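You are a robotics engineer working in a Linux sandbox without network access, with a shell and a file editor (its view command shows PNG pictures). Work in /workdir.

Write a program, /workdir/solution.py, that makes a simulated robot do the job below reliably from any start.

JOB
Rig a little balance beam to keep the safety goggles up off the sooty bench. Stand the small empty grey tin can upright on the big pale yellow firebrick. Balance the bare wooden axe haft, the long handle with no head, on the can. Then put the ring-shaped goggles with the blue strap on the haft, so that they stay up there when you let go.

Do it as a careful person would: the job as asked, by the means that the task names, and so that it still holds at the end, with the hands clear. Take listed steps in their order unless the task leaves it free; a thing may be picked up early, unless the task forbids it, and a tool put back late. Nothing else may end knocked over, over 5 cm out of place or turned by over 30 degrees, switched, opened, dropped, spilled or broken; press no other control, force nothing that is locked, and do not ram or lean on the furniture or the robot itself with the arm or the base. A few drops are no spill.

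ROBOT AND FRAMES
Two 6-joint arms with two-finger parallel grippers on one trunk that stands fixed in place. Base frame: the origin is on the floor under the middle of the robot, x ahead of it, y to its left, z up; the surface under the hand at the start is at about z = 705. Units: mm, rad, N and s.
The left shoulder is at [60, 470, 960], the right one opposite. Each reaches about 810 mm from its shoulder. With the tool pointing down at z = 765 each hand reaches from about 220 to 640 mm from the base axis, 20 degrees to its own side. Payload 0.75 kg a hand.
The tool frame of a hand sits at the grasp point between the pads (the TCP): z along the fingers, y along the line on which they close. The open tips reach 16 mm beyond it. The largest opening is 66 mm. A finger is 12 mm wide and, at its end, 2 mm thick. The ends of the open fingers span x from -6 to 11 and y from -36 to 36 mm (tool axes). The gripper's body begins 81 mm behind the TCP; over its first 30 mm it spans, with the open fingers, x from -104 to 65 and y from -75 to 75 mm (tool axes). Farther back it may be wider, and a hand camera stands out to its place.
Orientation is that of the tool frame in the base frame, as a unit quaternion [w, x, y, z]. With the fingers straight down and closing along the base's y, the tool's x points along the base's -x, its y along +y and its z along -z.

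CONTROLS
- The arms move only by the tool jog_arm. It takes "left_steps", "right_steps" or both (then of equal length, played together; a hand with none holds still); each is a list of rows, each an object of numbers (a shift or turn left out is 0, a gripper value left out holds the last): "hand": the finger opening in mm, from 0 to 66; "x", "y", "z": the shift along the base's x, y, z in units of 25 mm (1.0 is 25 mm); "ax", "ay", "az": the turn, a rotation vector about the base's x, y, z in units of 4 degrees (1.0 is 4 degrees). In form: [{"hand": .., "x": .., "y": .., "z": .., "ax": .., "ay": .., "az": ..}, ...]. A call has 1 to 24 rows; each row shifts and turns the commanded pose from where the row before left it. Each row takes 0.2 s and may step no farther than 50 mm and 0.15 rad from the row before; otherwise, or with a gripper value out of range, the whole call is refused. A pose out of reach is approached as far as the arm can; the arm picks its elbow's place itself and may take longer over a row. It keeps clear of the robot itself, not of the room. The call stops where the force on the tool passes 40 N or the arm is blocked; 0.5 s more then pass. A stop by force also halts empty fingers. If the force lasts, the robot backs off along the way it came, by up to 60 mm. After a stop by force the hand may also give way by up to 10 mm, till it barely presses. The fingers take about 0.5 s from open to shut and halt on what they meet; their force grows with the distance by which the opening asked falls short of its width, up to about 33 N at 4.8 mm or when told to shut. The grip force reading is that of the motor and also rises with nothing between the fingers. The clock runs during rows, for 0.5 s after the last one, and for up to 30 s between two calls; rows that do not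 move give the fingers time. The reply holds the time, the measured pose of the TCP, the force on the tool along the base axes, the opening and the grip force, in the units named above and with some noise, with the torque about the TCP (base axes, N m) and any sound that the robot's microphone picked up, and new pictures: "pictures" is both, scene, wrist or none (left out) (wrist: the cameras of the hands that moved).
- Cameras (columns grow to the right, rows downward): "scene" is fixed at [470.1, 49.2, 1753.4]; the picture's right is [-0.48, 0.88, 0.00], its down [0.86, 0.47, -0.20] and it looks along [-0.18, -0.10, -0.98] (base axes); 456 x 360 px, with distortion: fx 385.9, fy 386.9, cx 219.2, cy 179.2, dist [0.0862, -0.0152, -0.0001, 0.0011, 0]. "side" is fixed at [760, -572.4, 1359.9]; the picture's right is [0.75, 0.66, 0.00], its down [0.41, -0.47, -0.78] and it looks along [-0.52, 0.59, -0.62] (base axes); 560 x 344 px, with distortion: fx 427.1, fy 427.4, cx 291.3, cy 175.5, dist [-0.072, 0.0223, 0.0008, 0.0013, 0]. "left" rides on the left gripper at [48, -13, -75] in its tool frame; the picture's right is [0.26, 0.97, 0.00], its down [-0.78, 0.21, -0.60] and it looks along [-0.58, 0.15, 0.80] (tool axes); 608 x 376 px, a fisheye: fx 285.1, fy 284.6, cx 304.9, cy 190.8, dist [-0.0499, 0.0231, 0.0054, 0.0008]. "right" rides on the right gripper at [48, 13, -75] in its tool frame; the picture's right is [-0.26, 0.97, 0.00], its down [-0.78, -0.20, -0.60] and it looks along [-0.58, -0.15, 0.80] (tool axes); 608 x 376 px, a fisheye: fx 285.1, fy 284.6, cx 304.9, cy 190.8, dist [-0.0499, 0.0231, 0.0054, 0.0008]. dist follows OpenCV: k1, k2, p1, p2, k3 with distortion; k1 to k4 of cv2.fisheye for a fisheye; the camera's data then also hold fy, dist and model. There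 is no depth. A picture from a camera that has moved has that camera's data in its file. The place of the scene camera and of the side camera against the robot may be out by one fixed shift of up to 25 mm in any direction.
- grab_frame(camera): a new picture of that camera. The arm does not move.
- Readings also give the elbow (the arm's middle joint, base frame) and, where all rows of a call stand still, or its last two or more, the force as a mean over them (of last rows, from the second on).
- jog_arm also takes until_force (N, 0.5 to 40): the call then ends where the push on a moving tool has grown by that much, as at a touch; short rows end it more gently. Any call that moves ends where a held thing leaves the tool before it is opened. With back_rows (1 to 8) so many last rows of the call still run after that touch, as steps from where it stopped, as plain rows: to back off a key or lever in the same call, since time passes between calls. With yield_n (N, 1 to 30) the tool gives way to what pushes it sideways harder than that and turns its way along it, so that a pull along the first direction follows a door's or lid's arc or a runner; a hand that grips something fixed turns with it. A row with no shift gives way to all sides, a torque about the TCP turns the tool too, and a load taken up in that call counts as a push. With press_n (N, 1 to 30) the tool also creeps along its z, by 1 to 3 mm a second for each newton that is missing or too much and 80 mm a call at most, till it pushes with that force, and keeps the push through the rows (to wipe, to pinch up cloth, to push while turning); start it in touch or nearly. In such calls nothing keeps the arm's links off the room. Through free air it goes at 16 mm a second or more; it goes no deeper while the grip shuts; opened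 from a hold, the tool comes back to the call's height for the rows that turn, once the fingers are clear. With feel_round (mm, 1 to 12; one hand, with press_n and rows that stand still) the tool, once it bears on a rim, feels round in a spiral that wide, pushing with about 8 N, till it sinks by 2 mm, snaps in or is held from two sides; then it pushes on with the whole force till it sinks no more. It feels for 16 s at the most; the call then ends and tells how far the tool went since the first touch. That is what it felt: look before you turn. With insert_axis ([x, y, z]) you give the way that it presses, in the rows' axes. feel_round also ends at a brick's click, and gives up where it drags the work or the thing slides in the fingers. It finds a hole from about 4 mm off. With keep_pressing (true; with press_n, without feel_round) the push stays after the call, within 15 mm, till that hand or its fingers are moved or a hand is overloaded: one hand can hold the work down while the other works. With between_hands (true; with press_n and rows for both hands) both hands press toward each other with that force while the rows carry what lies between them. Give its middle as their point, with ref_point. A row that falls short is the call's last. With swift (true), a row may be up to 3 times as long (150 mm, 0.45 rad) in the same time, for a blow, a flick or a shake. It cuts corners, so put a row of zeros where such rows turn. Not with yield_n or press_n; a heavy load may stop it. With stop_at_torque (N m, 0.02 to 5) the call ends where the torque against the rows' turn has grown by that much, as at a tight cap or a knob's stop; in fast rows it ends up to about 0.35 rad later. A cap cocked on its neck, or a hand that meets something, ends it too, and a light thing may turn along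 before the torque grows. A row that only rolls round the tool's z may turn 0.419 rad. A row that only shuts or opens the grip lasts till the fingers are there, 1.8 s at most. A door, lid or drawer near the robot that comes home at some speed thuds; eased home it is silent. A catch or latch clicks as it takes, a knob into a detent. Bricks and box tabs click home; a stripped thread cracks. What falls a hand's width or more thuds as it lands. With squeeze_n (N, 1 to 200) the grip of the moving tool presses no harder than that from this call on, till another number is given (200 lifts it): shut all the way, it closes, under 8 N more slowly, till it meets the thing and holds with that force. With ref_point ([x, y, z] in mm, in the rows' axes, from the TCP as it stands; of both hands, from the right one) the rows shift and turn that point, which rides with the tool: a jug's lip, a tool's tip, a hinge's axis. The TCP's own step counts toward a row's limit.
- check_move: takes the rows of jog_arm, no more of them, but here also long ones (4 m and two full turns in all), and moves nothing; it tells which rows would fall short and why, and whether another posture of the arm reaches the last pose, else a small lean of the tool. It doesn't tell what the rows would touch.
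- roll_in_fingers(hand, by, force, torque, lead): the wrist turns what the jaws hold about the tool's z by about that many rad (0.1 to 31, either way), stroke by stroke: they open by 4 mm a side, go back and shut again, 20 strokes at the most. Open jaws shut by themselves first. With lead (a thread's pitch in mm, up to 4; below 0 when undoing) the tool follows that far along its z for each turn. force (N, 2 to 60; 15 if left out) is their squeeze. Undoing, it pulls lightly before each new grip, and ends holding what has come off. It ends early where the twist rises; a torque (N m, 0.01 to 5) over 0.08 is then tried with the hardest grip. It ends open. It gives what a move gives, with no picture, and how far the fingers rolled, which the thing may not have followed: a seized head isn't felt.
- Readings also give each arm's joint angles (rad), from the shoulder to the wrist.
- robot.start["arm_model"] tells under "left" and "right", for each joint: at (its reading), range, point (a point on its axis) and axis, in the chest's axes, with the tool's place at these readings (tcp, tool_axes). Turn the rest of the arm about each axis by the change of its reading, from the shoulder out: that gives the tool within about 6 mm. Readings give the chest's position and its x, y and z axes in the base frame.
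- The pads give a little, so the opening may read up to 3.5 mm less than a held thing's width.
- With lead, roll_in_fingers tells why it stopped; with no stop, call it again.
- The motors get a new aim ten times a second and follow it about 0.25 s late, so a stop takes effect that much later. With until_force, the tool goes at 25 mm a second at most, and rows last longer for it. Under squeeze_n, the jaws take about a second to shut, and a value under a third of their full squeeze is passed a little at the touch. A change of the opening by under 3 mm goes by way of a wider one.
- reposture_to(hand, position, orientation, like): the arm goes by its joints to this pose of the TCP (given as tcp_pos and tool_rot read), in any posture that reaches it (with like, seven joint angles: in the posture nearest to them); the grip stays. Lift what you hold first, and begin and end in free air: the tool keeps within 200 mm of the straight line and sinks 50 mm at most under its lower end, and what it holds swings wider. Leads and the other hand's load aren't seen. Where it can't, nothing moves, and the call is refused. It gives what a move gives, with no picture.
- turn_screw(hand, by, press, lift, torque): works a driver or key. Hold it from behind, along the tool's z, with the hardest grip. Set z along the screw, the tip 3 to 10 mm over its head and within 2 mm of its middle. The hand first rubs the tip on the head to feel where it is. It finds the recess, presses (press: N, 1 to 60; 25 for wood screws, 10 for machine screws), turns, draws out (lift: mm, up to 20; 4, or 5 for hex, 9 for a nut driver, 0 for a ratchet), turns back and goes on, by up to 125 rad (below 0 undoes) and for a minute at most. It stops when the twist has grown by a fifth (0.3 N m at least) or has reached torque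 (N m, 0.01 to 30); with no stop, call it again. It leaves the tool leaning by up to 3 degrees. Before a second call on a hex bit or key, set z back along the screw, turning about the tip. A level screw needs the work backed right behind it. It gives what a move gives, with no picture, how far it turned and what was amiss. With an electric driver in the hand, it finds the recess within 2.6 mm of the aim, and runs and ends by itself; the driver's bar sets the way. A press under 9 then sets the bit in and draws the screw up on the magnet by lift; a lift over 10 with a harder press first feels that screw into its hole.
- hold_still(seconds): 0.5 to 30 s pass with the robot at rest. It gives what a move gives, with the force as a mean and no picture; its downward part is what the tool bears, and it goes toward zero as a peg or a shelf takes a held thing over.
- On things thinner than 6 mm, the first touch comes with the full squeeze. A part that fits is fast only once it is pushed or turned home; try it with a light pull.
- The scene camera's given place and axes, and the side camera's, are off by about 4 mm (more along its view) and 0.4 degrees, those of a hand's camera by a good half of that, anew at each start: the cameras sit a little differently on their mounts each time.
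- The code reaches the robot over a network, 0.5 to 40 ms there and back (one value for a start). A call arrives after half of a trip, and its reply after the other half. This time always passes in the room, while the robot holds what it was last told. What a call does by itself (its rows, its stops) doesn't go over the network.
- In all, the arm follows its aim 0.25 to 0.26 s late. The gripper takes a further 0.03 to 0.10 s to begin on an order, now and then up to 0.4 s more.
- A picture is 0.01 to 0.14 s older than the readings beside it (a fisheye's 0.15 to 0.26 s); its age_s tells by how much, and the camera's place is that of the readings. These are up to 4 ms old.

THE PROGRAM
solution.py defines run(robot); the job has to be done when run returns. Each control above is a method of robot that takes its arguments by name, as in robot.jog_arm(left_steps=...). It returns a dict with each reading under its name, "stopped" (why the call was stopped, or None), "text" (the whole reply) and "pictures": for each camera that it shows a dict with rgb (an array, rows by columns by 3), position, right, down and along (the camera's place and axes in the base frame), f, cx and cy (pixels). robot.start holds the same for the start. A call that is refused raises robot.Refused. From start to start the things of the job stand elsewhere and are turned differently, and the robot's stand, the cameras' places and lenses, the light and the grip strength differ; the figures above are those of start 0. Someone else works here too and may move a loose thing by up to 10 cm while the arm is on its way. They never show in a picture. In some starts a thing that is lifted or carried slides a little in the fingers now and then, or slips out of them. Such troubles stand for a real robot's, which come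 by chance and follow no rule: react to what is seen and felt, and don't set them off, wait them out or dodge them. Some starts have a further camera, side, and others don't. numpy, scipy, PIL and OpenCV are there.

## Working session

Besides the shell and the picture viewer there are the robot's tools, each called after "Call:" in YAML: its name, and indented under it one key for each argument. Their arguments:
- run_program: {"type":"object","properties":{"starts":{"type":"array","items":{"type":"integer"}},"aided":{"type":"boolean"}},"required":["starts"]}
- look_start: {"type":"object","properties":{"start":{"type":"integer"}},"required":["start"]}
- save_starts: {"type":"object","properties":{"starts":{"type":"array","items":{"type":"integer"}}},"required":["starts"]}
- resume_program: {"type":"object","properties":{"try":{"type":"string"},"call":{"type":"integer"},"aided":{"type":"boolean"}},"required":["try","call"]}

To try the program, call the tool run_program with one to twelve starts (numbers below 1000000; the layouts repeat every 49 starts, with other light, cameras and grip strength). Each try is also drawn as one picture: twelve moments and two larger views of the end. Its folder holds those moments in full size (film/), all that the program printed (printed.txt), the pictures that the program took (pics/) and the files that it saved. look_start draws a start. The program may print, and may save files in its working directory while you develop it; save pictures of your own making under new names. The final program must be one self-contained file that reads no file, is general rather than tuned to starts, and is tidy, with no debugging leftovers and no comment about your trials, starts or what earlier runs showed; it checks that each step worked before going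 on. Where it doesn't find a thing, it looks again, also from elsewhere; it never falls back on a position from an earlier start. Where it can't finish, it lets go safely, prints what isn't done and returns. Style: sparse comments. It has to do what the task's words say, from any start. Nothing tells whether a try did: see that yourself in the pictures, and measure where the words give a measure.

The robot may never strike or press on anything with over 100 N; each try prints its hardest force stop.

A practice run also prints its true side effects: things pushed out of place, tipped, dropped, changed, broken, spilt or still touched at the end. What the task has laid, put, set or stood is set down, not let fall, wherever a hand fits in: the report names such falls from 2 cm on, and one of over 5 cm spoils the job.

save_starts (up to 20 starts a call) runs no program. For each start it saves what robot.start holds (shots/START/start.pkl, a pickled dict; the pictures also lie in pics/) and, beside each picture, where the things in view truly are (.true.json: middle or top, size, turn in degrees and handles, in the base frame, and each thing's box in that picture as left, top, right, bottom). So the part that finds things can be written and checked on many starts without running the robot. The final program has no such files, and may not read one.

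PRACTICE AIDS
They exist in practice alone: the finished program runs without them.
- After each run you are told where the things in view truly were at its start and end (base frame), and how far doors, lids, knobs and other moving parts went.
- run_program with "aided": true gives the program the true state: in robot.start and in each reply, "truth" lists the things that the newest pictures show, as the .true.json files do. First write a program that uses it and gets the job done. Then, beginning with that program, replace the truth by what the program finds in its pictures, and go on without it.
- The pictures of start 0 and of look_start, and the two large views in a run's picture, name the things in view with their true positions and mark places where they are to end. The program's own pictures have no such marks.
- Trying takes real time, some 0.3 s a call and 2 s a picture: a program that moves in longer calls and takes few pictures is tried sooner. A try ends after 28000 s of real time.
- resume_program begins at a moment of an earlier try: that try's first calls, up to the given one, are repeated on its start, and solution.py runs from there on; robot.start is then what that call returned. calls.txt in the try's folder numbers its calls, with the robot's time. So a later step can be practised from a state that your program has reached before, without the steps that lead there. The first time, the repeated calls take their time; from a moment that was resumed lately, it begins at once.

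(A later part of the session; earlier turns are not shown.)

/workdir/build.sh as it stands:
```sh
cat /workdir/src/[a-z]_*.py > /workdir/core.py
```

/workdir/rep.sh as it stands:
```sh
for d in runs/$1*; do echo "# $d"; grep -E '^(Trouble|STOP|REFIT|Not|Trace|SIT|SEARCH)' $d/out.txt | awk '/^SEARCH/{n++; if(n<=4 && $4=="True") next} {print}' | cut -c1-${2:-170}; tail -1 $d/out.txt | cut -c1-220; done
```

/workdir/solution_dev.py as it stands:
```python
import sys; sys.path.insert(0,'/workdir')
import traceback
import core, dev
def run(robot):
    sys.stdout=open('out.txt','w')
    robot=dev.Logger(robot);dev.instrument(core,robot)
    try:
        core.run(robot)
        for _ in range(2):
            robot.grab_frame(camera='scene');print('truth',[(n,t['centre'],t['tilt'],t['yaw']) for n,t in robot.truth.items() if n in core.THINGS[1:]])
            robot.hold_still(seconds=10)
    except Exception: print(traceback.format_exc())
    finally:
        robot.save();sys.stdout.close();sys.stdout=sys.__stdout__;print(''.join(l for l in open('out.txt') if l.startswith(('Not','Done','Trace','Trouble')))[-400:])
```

View /workdir/v/a.png

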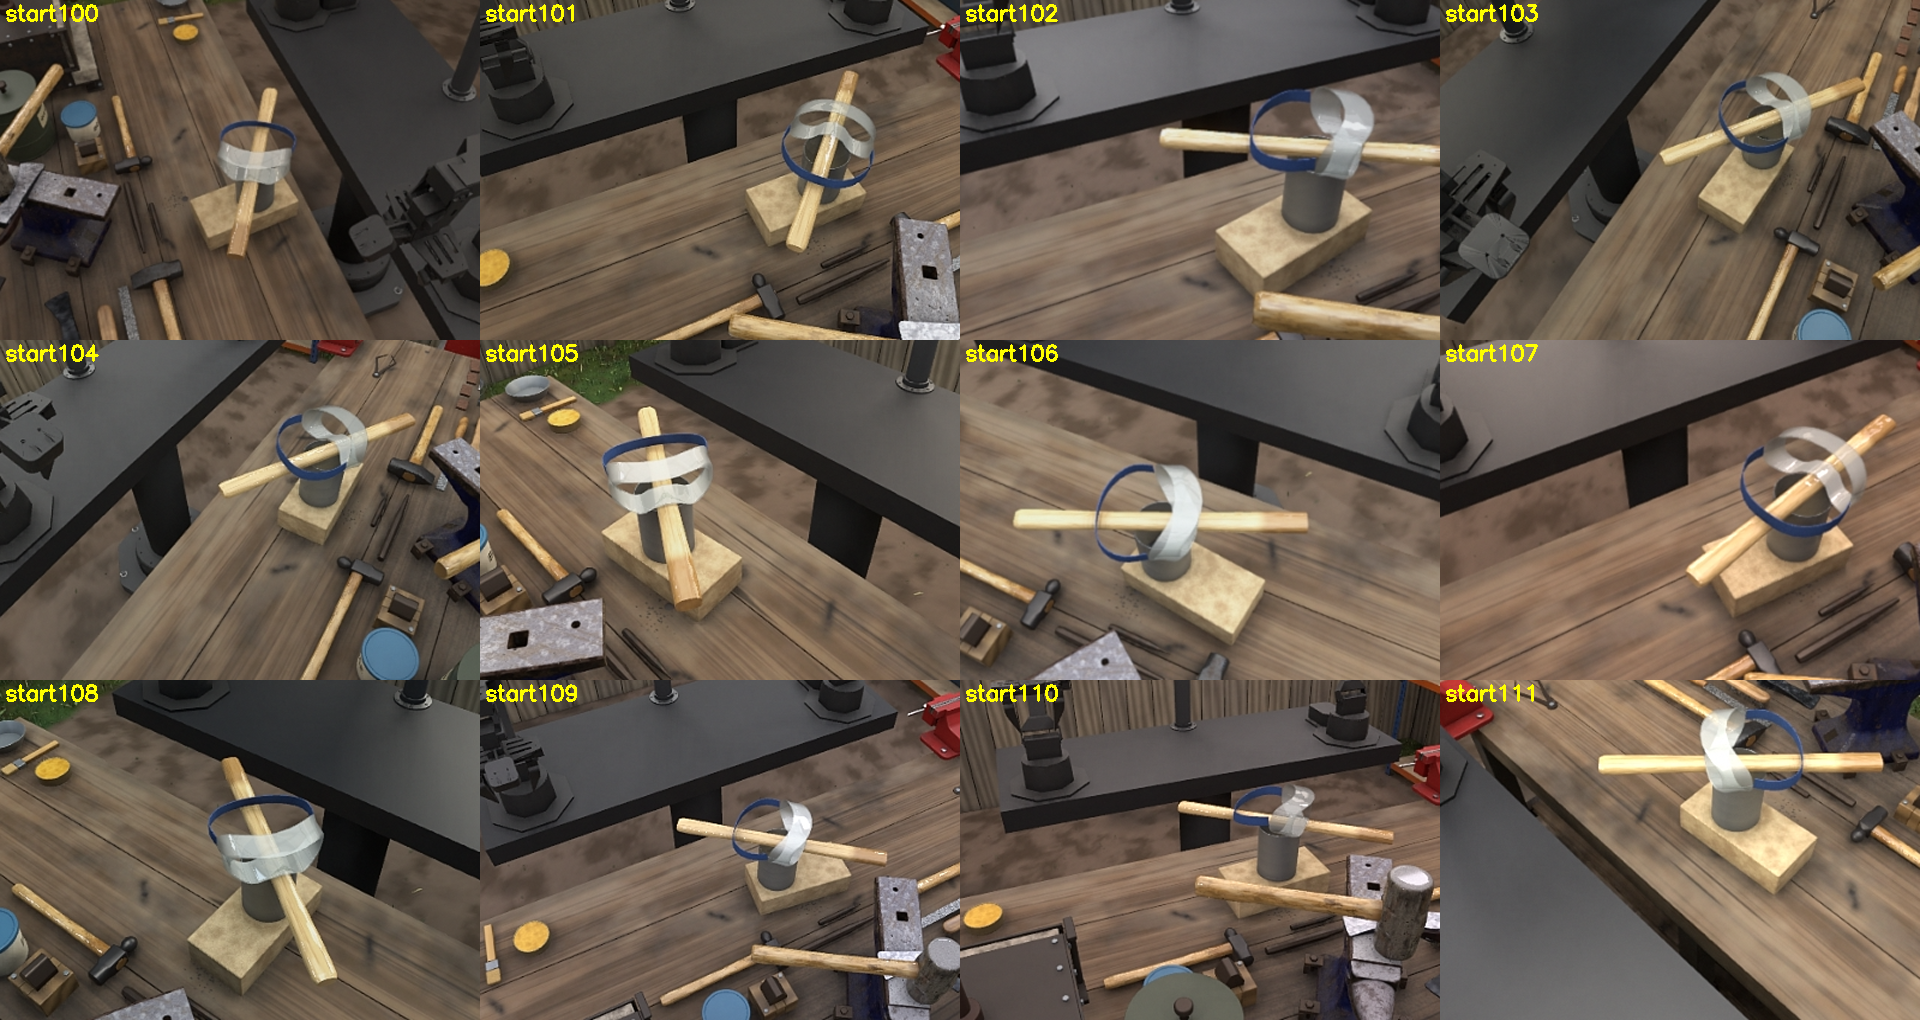

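```bash
cd /workdir; cp core.py safe_032.py; sed "s/robot=dev.Logger(robot);/robot=dev.Logger(robot);robot.start=dict(robot.start,pictures={k:v for k,v in robot.start['pictures'].items() if k!='side'});robot.log[0]=('start',{},robot.start);/" solution_dev.py > solution_noside.py; cp solution_noside.py solution.py; for d in shots/*; do ls $d/pics 2>/dev/null | grep -c side.png; done | sort | uniq -c
```

```text
     60 1
```

Call:
run_program:
  starts: [63,64,65,66,67,68,69,70,71,72,73,74]
  aided: true

```text
start 63: the program ran to its end; ended at 242 s after 175 calls; force stops 0; side effects: none; picture: runs/033_start63/film.png
truly, at the start (base frame, mm): tin water can middle [512.0, -270.0, 765.0], turned 97.0 degrees; yellow firebrick middle [490.0, -46.0, 737.0], turned -107.0 degrees; hickory axe haft middle [355.0, -262.0, 716.0], turned -92.0 degrees; safety goggles middle [487.0, 278.0, 742.0], turned 64.0 degrees; centre punch middle [635.0, 50.0, 711.0], turned 0.0 degrees; cross-pein hammer middle [665.0, 340.0, 721.0], turned -90.0 degrees; round hot punch middle [680.0, 15.0, 714.0], turned 0.0 degrees; beeswax tin middle [380.0, -620.0, 716.0], turned -90.0 degrees; ball-pein hammer middle [650.0, -267.0, 717.0], turned 90.0 degrees; lid middle [755.0, -310.0, 781.0], turned -90.0 degrees
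truly, at the end (base frame, mm): tin water can middle [490.0, -45.0, 829.0], turned 126.0 degrees; yellow firebrick middle [490.0, -46.0, 737.0], turned -107.0 degrees; hickory axe haft middle [490.0, -45.0, 899.0], turned -121.0 degrees; safety goggles middle [484.0, -62.0, 936.0], turned 149.0 degrees; beeswax tin middle [380.0, -620.0, 716.0], turned -90.0 degrees; vice jaw middle [202.0, 740.0, 775.0], slid to 0.0 (shut 0.0, open 80.0); outside callipers middle [428.0, 668.0, 709.0], turned 90.0 degrees
truly, parts that move: vice jaw slides from 0 (shut) to 80 (open) mm: 0 at the start, 0 to 0 on the way, 0 at the end; calliper leg turns from 0 (shut) to 60 (open) degrees: 0 at the start, 0 to 0 on the way, 0 at the end; forge door turns from 0 (shut) to 100 (open) degrees: 0 at the start, 0 to 0 on the way, 0 at the end

start 64: the program ran to its end; ended at 306 s after 213 calls; force stops 0; side effects: none; picture: runs/033_start64/film.png
truly, at the start (base frame, mm): tin water can middle [570.0, -329.0, 765.0], turned 46.0 degrees; yellow firebrick middle [564.0, -4.0, 737.0], turned 82.0 degrees; hickory axe haft middle [402.0, -228.0, 716.0], turned -95.0 degrees; safety goggles middle [505.0, 332.0, 742.0], turned -36.0 degrees
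truly, at the end (base frame, mm): tin water can middle [557.0, -30.0, 829.0], turned 116.0 degrees; yellow firebrick middle [564.0, -4.0, 737.0], turned 82.0 degrees; hickory axe haft middle [556.0, -30.0, 899.0], turned -120.0 degrees; safety goggles middle [548.0, -46.0, 937.0], turned 151.0 degrees; vice jaw middle [252.0, 690.0, 775.0], slid to 0.0 (shut 0.0, open 80.0); vice screw bar middle [177.0, 690.0, 751.0], turned to 0.0 degrees (shut 0.0, open 200.0); beeswax tin middle [430.0, -670.0, 716.0], turned -90.0 degrees
truly, parts that move: vice jaw slides from 0 (shut) to 80 (open) mm: 0 at the start, 0 to 0 on the way, 0 at the end; vice screw bar turns from 0 (shut) to 200 (open) degrees: 0 at the start, 0 to 0 on the way, 0 at the end; calliper leg turns from 0 (shut) to 60 (open) degrees: 0 at the start, 0 to 0 on the way, 0 at the end; forge door turns from 0 (shut) to 100 (open) degrees: 0 at the start, 0 to 0 on the way, 0 at the end

start 65: the program ran to its end; ended at 293 s after 206 calls; force stops 0; side effects: none; picture: runs/033_start65/film.png
truly, at the start (base frame, mm): tin water can middle [508.0, -367.0, 765.0], turned -89.0 degrees; yellow firebrick middle [513.0, -18.0, 737.0], turned -77.0 degrees; hickory axe haft middle [325.0, -288.0, 716.0], turned -85.0 degrees; safety goggles middle [364.0, 231.0, 742.0], turned 74.0 degrees; centre punch middle [635.0, 0.0, 711.0], turned 0.0 degrees; beeswax tin middle [380.0, -670.0, 716.0], turned -90.0 degrees; lid middle [755.0, -360.0, 781.0], turned -90.0 degrees; forge door middle [735.0, -650.0, 887.0], turned to 0.0 degrees (shut 0.0, open 100.0); round hot punch middle [680.0, -35.0, 714.0], turned 0.0 degrees; cross-pein hammer middle [665.0, 290.0, 721.0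], turned -90.0 degrees; ball-pein hammer middle [650.0, -317.0, 717.0], turned 90.0 degrees; borax tub middle [755.0, -360.0, 744.0], turned -90.0 degrees; bottom fuller middle [750.0, -250.0, 749.0], turned -90.0 degrees
truly, at the end (base frame, mm): tin water can middle [510.0, -19.0, 829.0], turned -118.0 degrees; yellow firebrick middle [513.0, -18.0, 737.0], turned -77.0 degrees; hickory axe haft middle [512.0, -22.0, 899.0], turned 58.0 degrees; safety goggles middle [507.0, -38.0, 937.0], turned 148.0 degrees; vice jaw middle [202.0, 690.0, 775.0], slid to 0.0 (shut 0.0, open 80.0); beeswax tin middle [380.0, -670.0, 716.0], turned -90.0 degrees; outside callipers middle [428.0, 619.0, 709.0], turned 90.0 degrees; calliper leg middle [450.0, 586.0, 707.0], turned to 0.0 degrees (shut 0.0, open 60.0); vice screw bar middle [127.0, 690.0, 751.0], turned to 0.0 degrees (shut 0.0, open 200.0)
truly, parts that move: forge door turns from 0 (shut) to 100 (open) degrees: 0 at the start, 0 to 0 on the way, 0 at the end; vice jaw slides from 0 (shut) to 80 (open) mm: 0 at the start, 0 to 0 on the way, 0 at the end; calliper leg turns from 0 (shut) to 60 (open) degrees: 0 at the start, 0 to 0 on the way, 0 at the end; vice screw bar turns from 0 (shut) to 200 (open) degrees: 0 at the start, 0 to 0 on the way, 0 at the end

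start 66: the program ran to its end; ended at 239 s after 166 calls; force stops 0; side effects: none; picture: runs/033_start66/film.png
truly, at the start (base frame, mm): tin water can middle [510.0, -185.0, 765.0], turned 18.0 degrees; yellow firebrick middle [491.0, 50.0, 737.0], turned -93.0 degrees; hickory axe haft middle [341.0, 127.0, 716.0], turned 85.0 degrees; safety goggles middle [490.0, 289.0, 742.0], turned -86.0 degrees; centre punch middle [635.0, 50.0, 711.0], turned 0.0 degrees; cross-pein hammer middle [665.0, 340.0, 721.0], turned -90.0 degrees
truly, at the end (base frame, mm): tin water can middle [489.0, 53.0, 829.0], turned 112.0 degrees; yellow firebrick middle [491.0, 50.0, 737.0], turned -93.0 degrees; hickory axe haft middle [489.0, 52.0, 899.0], turned 135.0 degrees; safety goggles middle [500.0, 41.0, 937.0], turned -135.0 degrees; beeswax tin middle [380.0, -620.0, 716.0], turned -90.0 degrees; vice jaw middle [202.0, 740.0, 775.0], slid to 0.0 (shut 0.0, open 80.0); outside callipers middle [428.0, 668.0, 709.0], turned 90.0 degrees; calliper leg middle [450.0, 636.0, 707.0], turned to 0.0 degrees (shut 0.0, open 60.0)
truly, parts that move: vice jaw slides from 0 (shut) to 80 (open) mm: 0 at the start, 0 to 0 on the way, 0 at the end; calliper leg turns from 0 (shut) to 60 (open) degrees: 0 at the start, 0 to 0 on the way, 0 at the end

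start 67: the program ran to its end; ended at 378 s after 260 calls; force stops 3, the hardest at 40 N; side effects: none; picture: runs/033_start67/film.png
truly, at the start (base frame, mm): tin water can middle [516.0, -324.0, 765.0], turned 160.0 degrees; yellow firebrick middle [527.0, -55.0, 737.0], turned 107.0 degrees; hickory axe haft middle [355.0, -228.0, 716.0], turned -85.0 degrees; safety goggles middle [503.0, 270.0, 742.0], turned -105.0 degrees; centre punch middle [685.0, 0.0, 711.0], turned 0.0 degrees
truly, at the end (base frame, mm): tin water can middle [518.0, -25.0, 829.0], turned -164.0 degrees; yellow firebrick middle [527.0, -55.0, 737.0], turned 107.0 degrees; hickory axe haft middle [518.0, -25.0, 899.0], turned -120.0 degrees; safety goggles middle [506.0, -41.0, 937.0], turned 151.0 degrees; vice jaw middle [252.0, 690.0, 775.0], slid to 0.0 (shut 0.0, open 80.0); vice screw bar middle [177.0, 690.0, 751.0], turned to 0.0 degrees (shut 0.0, open 200.0); beeswax tin middle [430.0, -670.0, 716.0], turned -90.0 degrees; outside callipers middle [478.0, 619.0, 709.0], turned 90.0 degrees; calliper leg middle [500.0, 586.0, 707.0], turned to 0.0 degrees (shut 0.0, open 60.0)
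truly, parts that move: vice jaw slides from 0 (shut) to 80 (open) mm: 0 at the start, 0 to 0 on the way, 0 at the end; vice screw bar turns from 0 (shut) to 200 (open) degrees: 0 at the start, 0 to 0 on the way, 0 at the end; calliper leg turns from 0 (shut) to 60 (open) degrees: 0 at the start, 0 to 0 on the way, 0 at the end; forge door turns from 0 (shut) to 100 (open) degrees: 0 at the start, 0 to 0 on the way, 0 at the end
Trouble: right arm held up
Trouble: goggles slipped out of the fingers

start 68: the program ran to its end; ended at 299 s after 207 calls; force stops 0; side effects: none; picture: runs/033_start68/film.png
truly, at the start (base frame, mm): tin water can middle [541.0, -321.0, 765.0], turned 149.0 degrees; yellow firebrick middle [561.0, -80.0, 737.0], turned -90.0 degrees; hickory axe haft middle [364.0, -312.0, 716.0], turned -83.0 degrees; safety goggles middle [493.0, 276.0, 742.0], turned 126.0 degrees
truly, at the end (base frame, mm): tin water can middle [563.0, -54.0, 829.0], turned -103.0 degrees; yellow firebrick middle [561.0, -80.0, 737.0], turned -90.0 degrees; hickory axe haft middle [561.0, -56.0, 899.0], turned -122.0 degrees; safety goggles middle [554.0, -68.0, 937.0], turned 148.0 degrees; vice jaw middle [252.0, 690.0, 775.0], slid to 0.0 (shut 0.0, open 80.0); vice screw bar middle [177.0, 690.0, 751.0], turned to 0.0 degrees (shut 0.0, open 200.0); beeswax tin middle [430.0, -670.0, 716.0], turned -90.0 degrees
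truly, parts that move: vice jaw slides from 0 (shut) to 80 (open) mm: 0 at the start, 0 to 0 on the way, 0 at the end; vice screw bar turns from 0 (shut) to 200 (open) degrees: 0 at the start, 0 to 0 on the way, 0 at the end; calliper leg turns from 0 (shut) to 60 (open) degrees: 0 at the start, 0 to 0 on the way, 0 at the end; forge door turns from 0 (shut) to 100 (open) degrees: 0 at the start, 0 to 0 on the way, 0 at the end

start 69: the program ran to its end; ended at 288 s after 195 calls; force stops 0; side effects: none; picture: runs/033_start69/film.png
truly, at the start (base frame, mm): tin water can middle [537.0, -200.0, 765.0], turned 52.0 degrees; yellow firebrick middle [546.0, 61.0, 737.0], turned -100.0 degrees; hickory axe haft middle [366.0, -134.0, 716.0], turned -93.0 degrees; safety goggles middle [448.0, 389.0, 742.0], turned 101.0 degrees
truly, at the end (base frame, mm): tin water can middle [536.0, 7.0, 829.0], turned 12.0 degrees; yellow firebrick middle [546.0, 61.0, 737.0], turned -100.0 degrees; hickory axe haft middle [536.0, 7.0, 899.0], turned -127.0 degrees; safety goggles middle [525.0, -7.0, 937.0], turned 144.0 degrees; beeswax tin middle [430.0, -570.0, 716.0], turned -90.0 degrees; wax brush middle [422.0, -666.0, 711.0], turned -5.0 degrees; vice jaw middle [252.0, 790.0, 775.0], slid to 0.0 (shut 0.0, open 80.0)
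truly, parts that move: vice jaw slides from 0 (shut) to 80 (open) mm: 0 at the start, 0 to 0 on the way, 0 at the end; forge door turns from 0 (shut) to 100 (open) degrees: 0 at the start, 0 to 0 on the way, 0 at the end; calliper leg turns from 0 (shut) to 60 (open) degrees: 0 at the start, 0 to 0 on the way, 0 at the end
Trouble: haft slipped out of the fingers

start 70: the program ran to its end; ended at 278 s after 194 calls; force stops 0; side effects: none; picture: runs/033_start70/film.png
truly, at the start (base frame, mm): tin water can middle [463.0, -359.0, 765.0], turned 88.0 degrees; yellow firebrick middle [499.0, -78.0, 737.0], turned 95.0 degrees; hickory axe haft middle [331.0, -268.0, 716.0], turned -83.0 degrees; safety goggles middle [428.0, 255.0, 742.0], turned -117.0 degrees; centre punch middle [635.0, 0.0, 711.0], turned 0.0 degrees; cross-pein hammer middle [665.0, 290.0, 721.0], turned -90.0 degrees; ball-pein hammer middle [650.0, -317.0, 717.0], turned 90.0 degrees; round hot punch middle [680.0, -35.0, 714.0], turned 0.0 degrees; lid middle [755.0, -360.0, 781.0], turned -90.0 degrees
truly, at the end (base frame, mm): tin water can middle [499.0, -77.0, 829.0], turned 94.0 degrees; yellow firebrick middle [499.0, -78.0, 737.0], turned 95.0 degrees; hickory axe haft middle [500.0, -76.0, 899.0], turned -129.0 degrees; safety goggles middle [486.0, -92.0, 937.0], turned 141.0 degrees; vice jaw middle [202.0, 690.0, 775.0], slid to 0.0 (shut 0.0, open 80.0); beeswax tin middle [380.0, -670.0, 716.0], turned -90.0 degrees; outside callipers middle [428.0, 618.0, 709.0], turned 90.0 degrees; calliper leg middle [450.0, 586.0, 707.0], turned to 0.0 degrees (shut 0.0, open 60.0); vice screw bar middle [127.0, 690.0, 751.0], turned to 0.0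 degrees (shut 0.0, open 200.0)
truly, parts that move: vice jaw slides from 0 (shut) to 80 (open) mm: 0 at the start, 0 to 0 on the way, 0 at the end; calliper leg turns from 0 (shut) to 60 (open) degrees: 0 at the start, 0 to 0 on the way, 0 at the end; vice screw bar turns from 0 (shut) to 200 (open) degrees: 0 at the start, 0 to 0 on the way, 0 at the end; forge door turns from 0 (shut) to 100 (open) degrees: 0 at the start, 0 to 0 on the way, 0 at the end

start 71: the program ran to its end; ended at 235 s after 168 calls; force stops 0; side effects: none; picture: runs/033_start71/film.png
truly, at the start (base frame, mm): tin water can middle [449.0, -283.0, 765.0], turned 52.0 degrees; yellow firebrick middle [471.0, -4.0, 737.0], turned -109.0 degrees; hickory axe haft middle [332.0, 189.0, 716.0], turned 91.0 degrees; safety goggles middle [489.0, 377.0, 742.0], turned -104.0 degrees; centre punch middle [635.0, 100.0, 711.0], turned 0.0 degrees
truly, at the end (base frame, mm): tin water can middle [481.0, 23.0, 829.0], turned -28.0 degrees; yellow firebrick middle [471.0, -4.0, 737.0], turned -109.0 degrees; hickory axe haft middle [479.0, 22.0, 899.0], turned 112.0 degrees; safety goggles middle [487.0, 8.0, 937.0], turned -157.0 degrees; beeswax tin middle [380.0, -570.0, 716.0], turned -90.0 degrees; wax brush middle [372.0, -666.0, 711.0], turned -5.0 degrees
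truly, parts that move: forge door turns from 0 (shut) to 100 (open) degrees: 0 at the start, 0 to 0 on the way, 0 at the end; calliper leg turns from 0 (shut) to 60 (open) degrees: 0 at the start, 0 to 0 on the way, 0 at the end

start 72: the program ran to its end; ended at 336 s after 219 calls; force stops 0; side effects: none; picture: runs/033_start72/film.png
truly, at the start (base frame, mm): tin water can middle [429.0, -376.0, 765.0], turned -94.0 degrees; yellow firebrick middle [503.0, -95.0, 737.0], turned -102.0 degrees; hickory axe haft middle [337.0, 198.0, 716.0], turned 85.0 degrees; safety goggles middle [499.0, 174.0, 742.0], turned -177.0 degrees; cross-pein hammer middle [665.0, 290.0, 721.0], turned -90.0 degrees
truly, at the end (base frame, mm): tin water can middle [510.0, -66.0, 829.0], turned 16.0 degrees; yellow firebrick middle [503.0, -95.0, 737.0], turned -102.0 degrees; hickory axe haft middle [511.0, -66.0, 899.0], turned -118.0 degrees; safety goggles middle [503.0, -86.0, 937.0], turned 152.0 degrees; vice jaw middle [202.0, 690.0, 775.0], slid to 0.0 (shut 0.0, open 80.0); beeswax tin middle [380.0, -670.0, 716.0], turned -90.0 degrees; outside callipers middle [428.0, 618.0, 709.0], turned 90.0 degrees; calliper leg middle [450.0, 586.0, 707.0], turned to 0.0 degrees (shut 0.0, open 60.0); vice screw bar middle [127.0, 690.0, 751.0], turned to 0.0 degrees (shut 0.0, open 200.0)
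truly, parts that move: vice jaw slides from 0 (shut) to 80 (open) mm: 0 at the start, 0 to 0 on the way, 0 at the end; calliper leg turns from 0 (shut) to 60 (open) degrees: 0 at the start, 0 to 0 on the way, 0 at the end; vice screw bar turns from 0 (shut) to 200 (open) degrees: 0 at the start, 0 to 0 on the way, 0 at the end; forge door turns from 0 (shut) to 100 (open) degrees: 0 at the start, 0 to 0 on the way, 0 at the end

start 73: the program ran to its end; ended at 338 s after 228 calls; force stops 0; side effects: none; picture: runs/033_start73/film.png
truly, at the start (base frame, mm): tin water can middle [424.0, -246.0, 765.0], turned -22.0 degrees; yellow firebrick middle [500.0, 0.0, 737.0], turned -90.0 degrees; hickory axe haft middle [365.0, 195.0, 716.0], turned 92.0 degrees; safety goggles middle [490.0, 260.0, 742.0], turned 1.0 degrees; ball-pein hammer middle [650.0, -267.0, 717.0], turned 90.0 degrees; centre punch middle [635.0, 50.0, 711.0], turned 0.0 degrees; bottom fuller middle [750.0, -200.0, 749.0], turned -90.0 degrees; round hot punch middle [680.0, 15.0, 714.0], turned 0.0 degrees; lid middle [755.0, -310.0, 781.0], turned -90.0 degrees
truly, at the end (base frame, mm): tin water can middle [504.0, 28.0, 829.0], turned 86.0 degrees; yellow firebrick middle [500.0, 0.0, 737.0], turned -90.0 degrees; hickory axe haft middle [502.0, 28.0, 899.0], turned 106.0 degrees; safety goggles middle [506.0, 12.0, 937.0], turned -163.0 degrees; beeswax tin middle [380.0, -620.0, 716.0], turned -90.0 degrees; vice jaw middle [202.0, 740.0, 775.0], slid to 0.0 (shut 0.0, open 80.0); outside callipers middle [428.0, 668.0, 709.0], turned 90.0 degrees
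truly, parts that move: vice jaw slides from 0 (shut) to 80 (open) mm: 0 at the start, 0 to 0 on the way, 0 at the end; calliper leg turns from 0 (shut) to 60 (open) degrees: 0 at the start, 0 to 0 on the way, 0 at the end
Trouble: can moved

start 74: the program ran to its end; ended at 244 s after 180 calls; force stops 0; side effects: none; picture: runs/033_start74/film.png
truly, at the start (base frame, mm): tin water can middle [518.0, -127.0, 765.0], turned 13.0 degrees; yellow firebrick middle [503.0, 79.0, 737.0], turned 112.0 degrees; hickory axe haft middle [333.0, -87.0, 716.0], turned -101.0 degrees; safety goggles middle [446.0, 351.0, 742.0], turned 159.0 degrees
truly, at the end (base frame, mm): tin water can middle [504.0, 80.0, 829.0], turned 56.0 degrees; yellow firebrick middle [503.0, 79.0, 737.0], turned 112.0 degrees; hickory axe haft middle [502.0, 82.0, 899.0], turned -59.0 degrees; safety goggles middle [514.0, 66.0, 937.0], turned -149.0 degrees; beeswax tin middle [380.0, -570.0, 716.0], turned -90.0 degrees; wax brush middle [372.0, -666.0, 711.0], turned -5.0 degrees; vice jaw middle [202.0, 790.0, 775.0], slid to 0.0 (shut 0.0, open 80.0)
truly, parts that move: forge door turns from 0 (shut) to 100 (open) degrees: 0 at the start, 0 to 0 on the way, 0 at the end; calliper leg turns from 0 (shut) to 60 (open) degrees: 0 at the start, 0 to 0 on the way, 0 at the end; vice jaw slides from 0 (shut) to 80 (open) mm: 0 at the start, 0 to 0 on the way, 0 at the end
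```

```bash
cd /workdir; sh rep.sh 033 150 | grep -v '^truth'; grep -B14 -A16 'Trouble: right arm held' runs/033_start67/out.txt | cut -c1-165
```

```text
# runs/033_start63
SIT True roll 4.9 notch [39.6 -3.1 25.6] true tilt 8
# runs/033_start64
SIT True roll -1.4 notch [40.  -2.8 26.1] true tilt 7
# runs/033_start65
SIT False roll 11.8 notch [-42.8   5.5  25.2] true tilt 14
SIT True roll 4.9 notch [-38.1   3.   25.6] true tilt 8
# runs/033_start66
SIT True roll -1.5 notch [40.5 -1.8 25.8] true tilt 7
# runs/033_start67
STOP stopped in row 2 (right hand): the force on the tool passed its limit at 40 N (the readings are from after the stop); the commanded pose is now t
STOP stopped in row 2 (right hand): the force on the tool passed its limit at 40 N (the readings are from after the stop); the commanded pose is now t
Trouble: right arm held up
Trouble: goggles slipped out of the fingers
SEARCH 188 goggles: True  b[5 4 0] c[5 3 0]t0/0 h[5 3 0]t0/5 g[7 4 0]t1/1 ([518.0, 299.0, 742.0], 1) 26s
REFIT goggles left [71.0, 0.51] [120.0, 0.97]
SIT True roll -5.0 notch [39.1 -0.3 25.5] true tilt 9
# runs/033_start68
REFIT can right [100.0, 0.42] [102.0, 0.62]
REFIT can right [105.0, 0.49] [111.0, 0.65]
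REFIT goggles left [47.0, 0.44] [69.0, 0.82]
SIT False roll 6.7 notch [39.3 -3.8 25.8] true tilt 10
SIT True roll 1.9 notch [41.3 -0.  26.3] true tilt 7
# runs/033_start69
REFIT haft right [89.0, 0.83] [99.0, 0.92]
REFIT can right [99.0, 0.54] [108.0, 0.72]
REFIT can right [103.0, 0.46] [107.0, 0.71]
Trouble: haft slipped out of the fingers
SEARCH  88 haft: True  b[6 0 0] c[7 0 0]t0/0 h[6 1 1]t0/5 g[7 0 0]t0/1 ([362.0, -134.0, 716.0], 5) 40s
SIT True roll -3.7 notch [40.2 -2.3 25.6] true tilt 8
# runs/033_start70
SIT False roll 7.3 notch [33.9 -2.9 25.6] true tilt 10
SIT True roll 1.2 notch [32.7 -0.2 26. ] true tilt 7
# runs/033_start71
REFIT can right [67.0, 0.61] [68.0, 0.89]
REFIT haft right [233.0, 0.58] [226.0, 0.73]
REFIT haft scene [126.0, 0.59] [115.0, 0.78]
SIT True roll 0.0 notch [35.2 -2.9 25.8] true tilt 7
# runs/033_start72
REFIT goggles left [60.0, 0.5] [60.0, 0.72]
SIT True roll 3.4 notch [-35.4   2.1  25.7] true tilt 8
# runs/033_start73
REFIT can right [125.0, 0.0] [74.0, 0.77]
Trouble: can moved
REFIT can right [122.0, 0.09] [135.0, 0.94]
REFIT can scene [64.0, 0.11] [52.0, 0.9]
REFIT can right [112.0, 0.05] [94.0, 0.92]
SIT True roll -3.9 notch [42.3 -0.6 24.7] true tilt 8
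# runs/033_start74
SIT True roll 2.8 notch [35.9 -1.9 25.7] true tilt 7
 93   right b0:0.00 c0:0.00 h70:0.78 g64:0.85   b[3 4 0] c[4 3 0]t0/0 h*[3 3 1]t1/5 g[4 3 0]t0/1
 94   scene b110:1.00 c60:0.90 h78:1.00 g184:0.82   b[3 4 0] c[4 3 0]t0/0 h*[3 4 0]t1/5 g[4 3 0]t0/1
 94 == carry haft right
 95 r n15 to [ 355 -224  969] miss [-3.1 -1.2  1.2] [ 0.4 -0.1 -0.2] F[ -1   2 -14] w28.6 play[12 25  8  4  4  3]
 96   right b45:1.00 c66:0.89 h68:0.74 g4:1.00   b[3 4 0] c[5 3 0]t0/0 h*[4 5 1]t0/5 g[5 3 0]t0/1
 97 r n18 to [523 -22 969] miss [ 3.2 -3.4 19.8] [ 2.1 -0.8 -0.5] F[-22 -19  -8] w28.6 play[12 25  8  4  4  3]
 98   right b0:0.00 c39:1.00 h69:0.99 g177:0.87   b[3 4 0] c[5 4 0]t0/0 h*[5 4 1]t2/5 g[5 3 0]t0/1
 99 r n2 to [523 -22 944] miss [-6.5  8.7  6.5] [ 0.2 -0.3  1.5] F[8 8 2] w28.6 play[12 25  8  4  4  3]
100   right b0:0.00 c49:0.92 h71:0.98 g137:0.86   b[3 4 0] c[4 3 0]t0/0 h*[5 4 3]t0/5 g[5 3 0]t0/1
101   scene b38:1.00 c0:0.00 h66:0.97 g184:0.82   b[3 4 0] c[4 3 0]t0/0 h*[4 4 3]t0/5 g[5 3 0]t0/1
101 == set_down haft right
102 r n5 to [523 -20 922] miss [ 8.1 -8.1 -6.9] [-0.1  0.2 -1. ] F[0 0 4] w28.6 play[12 25  8  4  4  3]
103 r n2 to [523 -20 922] miss [-8.4  7.7 -0.2] [-0.1  0.2  0.7] F[4 3 4] w28.6 play[12 25  8  4  4  3]
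104 r n2 to [523 -20 922] miss [ 9.6 -8.2  3.9] [ 0.4 -0.2 -0.9] F[ 8  7 -2] w28.6 play[12 25  8  4  4  3]
Trouble: right arm held up
104 == put_back haft right
106 r n32 to [ 358 -222  751] miss [ -5.3   7.1 -17.1] [-2.3 -0.9  1.5] F[-8 -2  5] w28.3 play[12 25  8  4  4  3]
107 r n9 to [ 358 -222  731] miss [ 6.3 -6.  -0.7] [-0.2 -0.4 -1.3] F[-8 -5  6] w28.3 play[12 25  8  4  4  3]
108 r n2 to [ 358 -222  731] miss [-4.6  4.9  0.5] [0.3 0.1 0.9] F[-6 -3  5] w28.3 play[12 25  8  4  4  3]
109 r n1 to [ 358 -222  731] miss [ 6.6 -4.7  0.7] [ 0.1 -0.3 -0.9] F[ 5  2 -2] w28.3 play[ 8 25  8  3  5  3]
110 r n2 to [ 358 -222  731] miss [-0.5  3.9  0.3] [-0.1 -0.2  0.1] F[-8 -3  3] w28.3 play[ 8 25  8  3  5  3]
111 r n1 to [ 358 -222  731] miss [ 1.9 -2.9  0.5] [-0.1 -0.2  0.1] F[-6 -4  2] w28.3 play[ 6 25  8  3  4  4]
112 r n1 to [ 358 -222  731] miss [-2.8  0.9  0.3] [0.  0.5 0.2] F[  3   2 -10] w28.3 play[ 5 25  8  5  4  4]
113 r n1 to [ 358 -222  726] miss [-0.  -1.6 -1.8] [-0.2  0.1 -0.1] F[-9 -6  9] w28.3 play[ 3 27  8  4  4  5]
113 == let_go right
113 == fingers right 56 5
       width 55.3
115 r n7 to [ 359 -232  766] miss [-3.7 -0.4 -6.9] [-0.4  0.7  0.1] F[ 11   5 -12] w55.3 play[ 3 27  8  4  4  5]
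116 r n4 to [ 363 -232  813] miss [-2.   0.9 -0.1] [0.3 0.1 0.4] F[ -2  -1 -10] w55.3 play[ 3 27  8  4  4  5]
116 == survey
117 r n18 to [ 300 -480 1080] miss [-3.6 -1.2  3.8] [ 0.4 -1.4 -0.7] F[-10   1  -9] w55.3 play[ 3 27  8  4  4  5]
```

```bash
cd /workdir; sed -n '1,/grasp haft/p' runs/033_start67/out.txt | grep -v -E '^ *[0-9]+   (scene|left)' | cut -c1-150 | tail -72
```

```text
 25 r n1 to [ 496 -359  855] miss [2.3 1.3 1.6] [ 0.3 -0.5  0.1] F[1 0 5] w42.2 play[ 3 18  7  3  5  8]
 26 r n1 to [ 496 -359  855] miss [-0.2 -2.7 -0.3] [-0.1  0.2 -0.1] F[-9 -4  2] w42.2 play[ 3 18  6  3  5  6]
 27 r n1 to [ 496 -359  855] miss [-0.1 -2.2  0.1] [-0.2  0.1 -0.2] F[ 6  4 -2] w42.2 play[ 4 18  6  3  5  7]
 28   right b0:0.00 c122:0.92 h0:0.00 g0:0.00   b[0 3 0] c[1 3 0]t0/0 h[0 4 0]t0/5 g[3 3 0]t0/1
 29 r n6 to [ 509 -363  812] miss [ 1.6 -0.3  0.1] [ 0.1 -0.1  0.1] F[-12  -4   6] w42.2 play[ 4 18  6  3  5  7]
 30 r n1 to [ 509 -363  812] miss [ 0.4  0.6 -0.1] [ 0.1 -0.1 -0.3] F[-13  -4   5] w42.2 play[ 4 18  7  3  4  5]
 31   right b0:0.00 c112:0.76 h0:0.00 g0:0.00   b[1 4 0] c[2 4 0]t0/0 h[1 4 0]t0/5 g[3 3 0]t0/1
 32 r n1 to [ 510 -363  812] miss [ 0.2 -1.5  0.5] [-0.3  0.2  0.3] F[-10  -5   4] w42.2 play[ 3 18  8  3  5  3]
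 33 r n1 to [ 510 -363  812] miss [-0.8  0.2 -0.4] [ 0.1 -0.1 -0.2] F[-4 -1  0] w42.2 play[ 2 18  8  3  5  3]
 33 == grasp can right 3 25
 33 == fingers right 0
       width 4.3
 35   right b0:0.00 c71:0.72 h0:0.00 g0:0.00   b[1 4 0] c*[ 2  4 -1]t1/1 h[1 4 0]t0/5 g[3 3 0]t0/1
 36 r n5 to [ 511 -364  838] miss [-0.3 -0.3  2. ] [-0.  -0.  -0.1] F[ -2  -2 -10] w4.3 play[ 2 18  8  3  5  3]
 37   right b0:0.00 c70:0.74 h0:0.00 g0:0.00   b[1 4 0] c*[2 4 0]t1/1 h[1 4 0]t0/5 g[3 3 0]t0/1
 38 == carry can right
 39 r n7 to [ 511 -364  937] miss [-1.1 -1.3 -0.2] [-0.2  0.  -0.1] F[  0   0 -11] w4.3 play[ 2 18  8  3  5  3]
 40   right b0:0.00 c71:0.66 h0:0.00 g0:0.00   b[1 4 0] c*[2 5 0]t1/1 h[1 4 0]t0/5 g[3 3 0]t0/1
 41 r n20 to [538 -63 937] miss [-1.9  1.9  5.8] [ 0.2 -0.6  0.1] F[-19 -21  -6] w4.2 play[ 2 18  8  3  5  3]
 42   right b49:1.00 c71:0.67 h0:0.00 g9:0.92   b[1 4 0] c*[1 3 0]t1/2 h[1 5 0]t0/5 g[3 3 0]t0/1
 43 r n2 to [538 -63 912] miss [ 0.9 -0.4  0.2] [ 0.1  0.4 -0.2] F[5 4 6] w4.2 play[ 2 18  8  3  5  3]
 44   right b52:1.00 c71:0.65 h0:0.00 g10:0.90   b[1 4 0] c*[3 3 2]t2/3 h[1 4 0]t0/5 g[3 2 0]t0/1
 45 == set_down can right
 46 r n6 to [538 -64 890] miss [1.3 1.4 3. ] [ 0.3 -0.4 -0.1] F[-10 -10   1] w4.2 play[ 2 18  8  3  5  3]
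 47 r n1 to [538 -64 890] miss [-2.5 -1.9 -3.8] [-0.4  0.5 -0.1] F[1 1 2] w4.2 play[ 2 18  5  3  5  4]
 48 r n1 to [538 -64 890] miss [0.5 1.5 1.4] [ 0.2 -0.3  0.5] F[ 3  2 -4] w4.2 play[ 2 18  6  3  5  3]
 49 r n1 to [538 -64 890] miss [0.2 0.3 1.3] [ 0.2 -0.2 -0.2] F[17 18 -1] w4.2 play[ 2 18  6  3  5  3]
 50   right b58:1.00 c72:0.60 h0:0.00 g8:1.00   b[1 4 0] c*[2 4 1]t0/1 h[1 5 0]t0/5 g[4 2 0]t0/1
 51 r n1 to [539 -63 884] miss [ 0.6  0.4 -1.8] [-0.1 -0.   0.2] F[-7 -8  3] w4.2 play[ 2 21  6  3  5  3]
 52 r n1 to [539 -63 884] miss [-0.8 -0.5  2.6] [ 0.2 -0.  -0.1] F[-18 -19  -2] w4.2 play[ 2 17  4  3  5  3]
 53 r n1 to [539 -63 884] miss [1.2 0.1 5.7] [ 0.2 -0.3 -0.2] F[18 18 -4] w4.2 play[ 2 20  3  3  5  3]
 54 r n1 to [539 -63 884] miss [1.6 0.9 4.7] [ 0.4 -0.5  0.1] F[ -2  -1 -10] w4.2 play[ 2 22  4  3  4  3]
 55 r n1 to [539 -63 884] miss [-1.7 -0.7 -1. ] [-0.   0.2 -0.3] F[ 5  6 -7] w4.2 play[ 2 24  3  3  4  3]
 56 r n1 to [539 -63 884] miss [-1.4 -0.3 -4.1] [-0.4  0.7  0.1] F[13 11 -6] w4.2 play[ 2 21  3  3  4  3]
 57   right b58:1.00 c71:0.60 h0:0.00 g10:1.00   b[1 4 0] c*[2 3 0]t1/2 h[1 5 0]t0/5 g[4 2 0]t0/1
 58 r n5 to [538 -64 877] miss [ 1.1 -0.9 -3.3] [-0.4  0.5 -0.1] F[-3 -5  3] w4.2 play[ 2 21  3  3  4  3]
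 59   right b60:1.00 c70:0.61 h0:0.00 g9:0.92   b[1 4 0] c*[2 3 1]t1/1 h[1 5 0]t0/5 g[3 2 0]t0/1
 59 == let_go right
 59 == fingers right 42 5
       width 42.1
 61 r n7 to [528 -66 919] miss [-1.1  0.2  3. ] [ 0.1 -0.7 -0.2] F[ 1  1 -8] w42.1 play[ 2 21  3  3  4  3]
 62 r n4 to [529 -66 956] miss [-0.3 -1.9  0.1] [ 0.2  0.  -0.3] F[ 5  4 -6] w42.1 play[ 2 21  3  3  4  3]
 63   right b52:1.00 c125:0.85 h0:0.00 g60:1.00   b[1 3 0] c[3 3 0]t0/0 h[1 4 0]t0/5 g[3 1 0]t0/1
 63 == survey
 64 r n18 to [ 300 -480 1080] miss [ -0.5  -1.9 -21.2] [-0.7  1.6  0.5] F[ 1  1 -9] w42.1 play[ 2 21  3  3  4  3]
 67   right b13:1.00 c15:1.00 h238:1.00 g33:0.77   b[1 3 0] c[2 3 0]t0/0 h[1 5 0]t0/5 g[3 2 0]t0/1
PLAN haft c3.7 1.05 right lean 35 at [ 0.   0.  21.2] op 56 1s
 67 == pick_up haft
 67 == fingers right 56
       width 55.8
 69 r n18 to [ 360 -270  813] miss [3.5 2.4 6. ] [-0.1 -1.5  0.2] F[-12  -4   4] w55.8 play[ 2 21  3  3  4  3]
 70   right b18:0.94 c59:0.99 h89:0.97 g84:0.79   b[1 3 0] c[3 3 0]t0/0 h[2 5 0]t0/5 g[3 2 0]t0/1
 72 r n7 to [ 358 -238  768] miss [0.8 1.3 0.5] [ 0.  -0.4 -0.2] F[-9 -5  7] w55.8 play[ 2 21  3  3  4  3]
 73 r n1 to [ 358 -238  768] miss [-2.2 -0.6  1. ] [0.1 0.6 0.3] F[ 8  2 -6] w55.8 play[ 2 21  3  3  3  3]
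 74 r n1 to [ 358 -238  768] miss [ 0.2  0.6 -1.8] [ 0.  -0.  -0.4] F[  3   2 -12] w55.8 play[ 2 19  3  3  2  3]
 75 r n1 to [ 358 -238  768] miss [-1.3 -1.3 -0.9] [-0.3  0.3  0.2] F[ 2 -1  6] w55.8 play[ 2 19  3  3  2  3]
 76 r n1 to [ 358 -238  768] miss [-0.  -0.4  0.5] [-0.  -0.1  0.2] F[3 2 5] w55.8 play[ 2 19  3  4  2  3]
 77   right b19:0.97 c55:0.88 h89:0.99 g68:0.72   b[2 4 0] c[4 3 0]t0/0 h[2 5 0]t0/5 g[4 3 0]t0/1
 78 r n6 to [ 357 -223  726] miss [ 2.8  3.3 -0.8] [ 0.2 -0.5  0.1] F[-13  -9  16] w55.2 play[ 2 19  3  4  2  3]
STOP stopped in row 2 (right hand): the force on the tool passed its limit at 40 N (the readings are from after the stop); the commanded pose is now t
 79 r n1 to [ 357 -223  726] miss [ 1.5  2.8 -0.8] [ 0.2 -0.3 -0. ] F[ 0 -1 -1] w60.5 play[ 2 19  3  4  2  3]
 80 r n1 to [ 357 -223  726] miss [ 0.5  2.7 -0.9] [ 0.  -0.2  0.2] F[-11 -13  21] w57.8 play[ 5 21  5  6  3  3]
 81 r n1 to [ 357 -223  726] miss [ 0.1  2.8 -0.8] [ 0.  -0.2  0.2] F[-15 -18  24] w58.0 play[ 8 22  7  8  4  3]
STOP stopped in row 2 (right hand): the force on the tool passed its limit at 40 N (the readings are from after the stop); the commanded pose is now t
 82 r n1 to [ 357 -223  726] miss [-0.7  2.5 -1.2] [ 0.  -0.2  0.3] F[ 0  0 -1] w58.0 play[ 8 22  7  8  4  3]
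 83 r n1 to [ 357 -223  726] miss [-1.3  2.2 -1.2] [-0.1  0.3  0.1] F[ -6 -13  21] w58.7 play[10 24  8  8  4  3]
 84   right b20:0.28 c37:0.95 h109:0.87 g73:0.81   b[3 4 0] c[5 3 0]t0/0 h[3 5 0]t0/5 g[4 3 0]t0/1
 85 r n1 to [ 358 -223  726] miss [-0.2  2.1 -0. ] [-0.   0.1  0.3] F[ -7 -13  19] w58.2 play[12 25 11 11  5  6]
 86 r n1 to [ 358 -223  726] miss [-0.8  1.8  0.1] [ 0.2 -0.3  0.3] F[-11 -17  19] w57.9 play[12 25 10  8  5  4]
 87 r n1 to [ 358 -223  726] miss [-1.1  1.2 -0.3] [-0.1  0.3  0.2] F[  9 -14  19] w58.2 play[12 25  9  5  5  3]
 88 r n1 to [ 358 -223  726] miss [-1.2  0.6 -0.3] [ 0.   0.2 -0.2] F[ -8 -20  23] w58.4 play[12 25  8  4  4  3]
 88 == grasp haft right 29 25
```

```bash
cd /workdir && cp safe_032.py solution.py && sh build.sh && cmp core.py safe_032.py && echo same && wc -l core.py && ls runs | tail -30
```

```text
same
1448 core.py
030_start43
031_start43
032_start100
032_start101
032_start102
032_start103
032_start104
032_start105
032_start106
032_start107
032_start108
032_start109
032_start110
032_start111
033_start63
033_start64
033_start65
033_start66
033_start67
033_start68
033_start69
033_start70
033_start71
033_start72
033_start73
033_start74
core_012.py
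core_019.py
core_028.py
core_032.py
```

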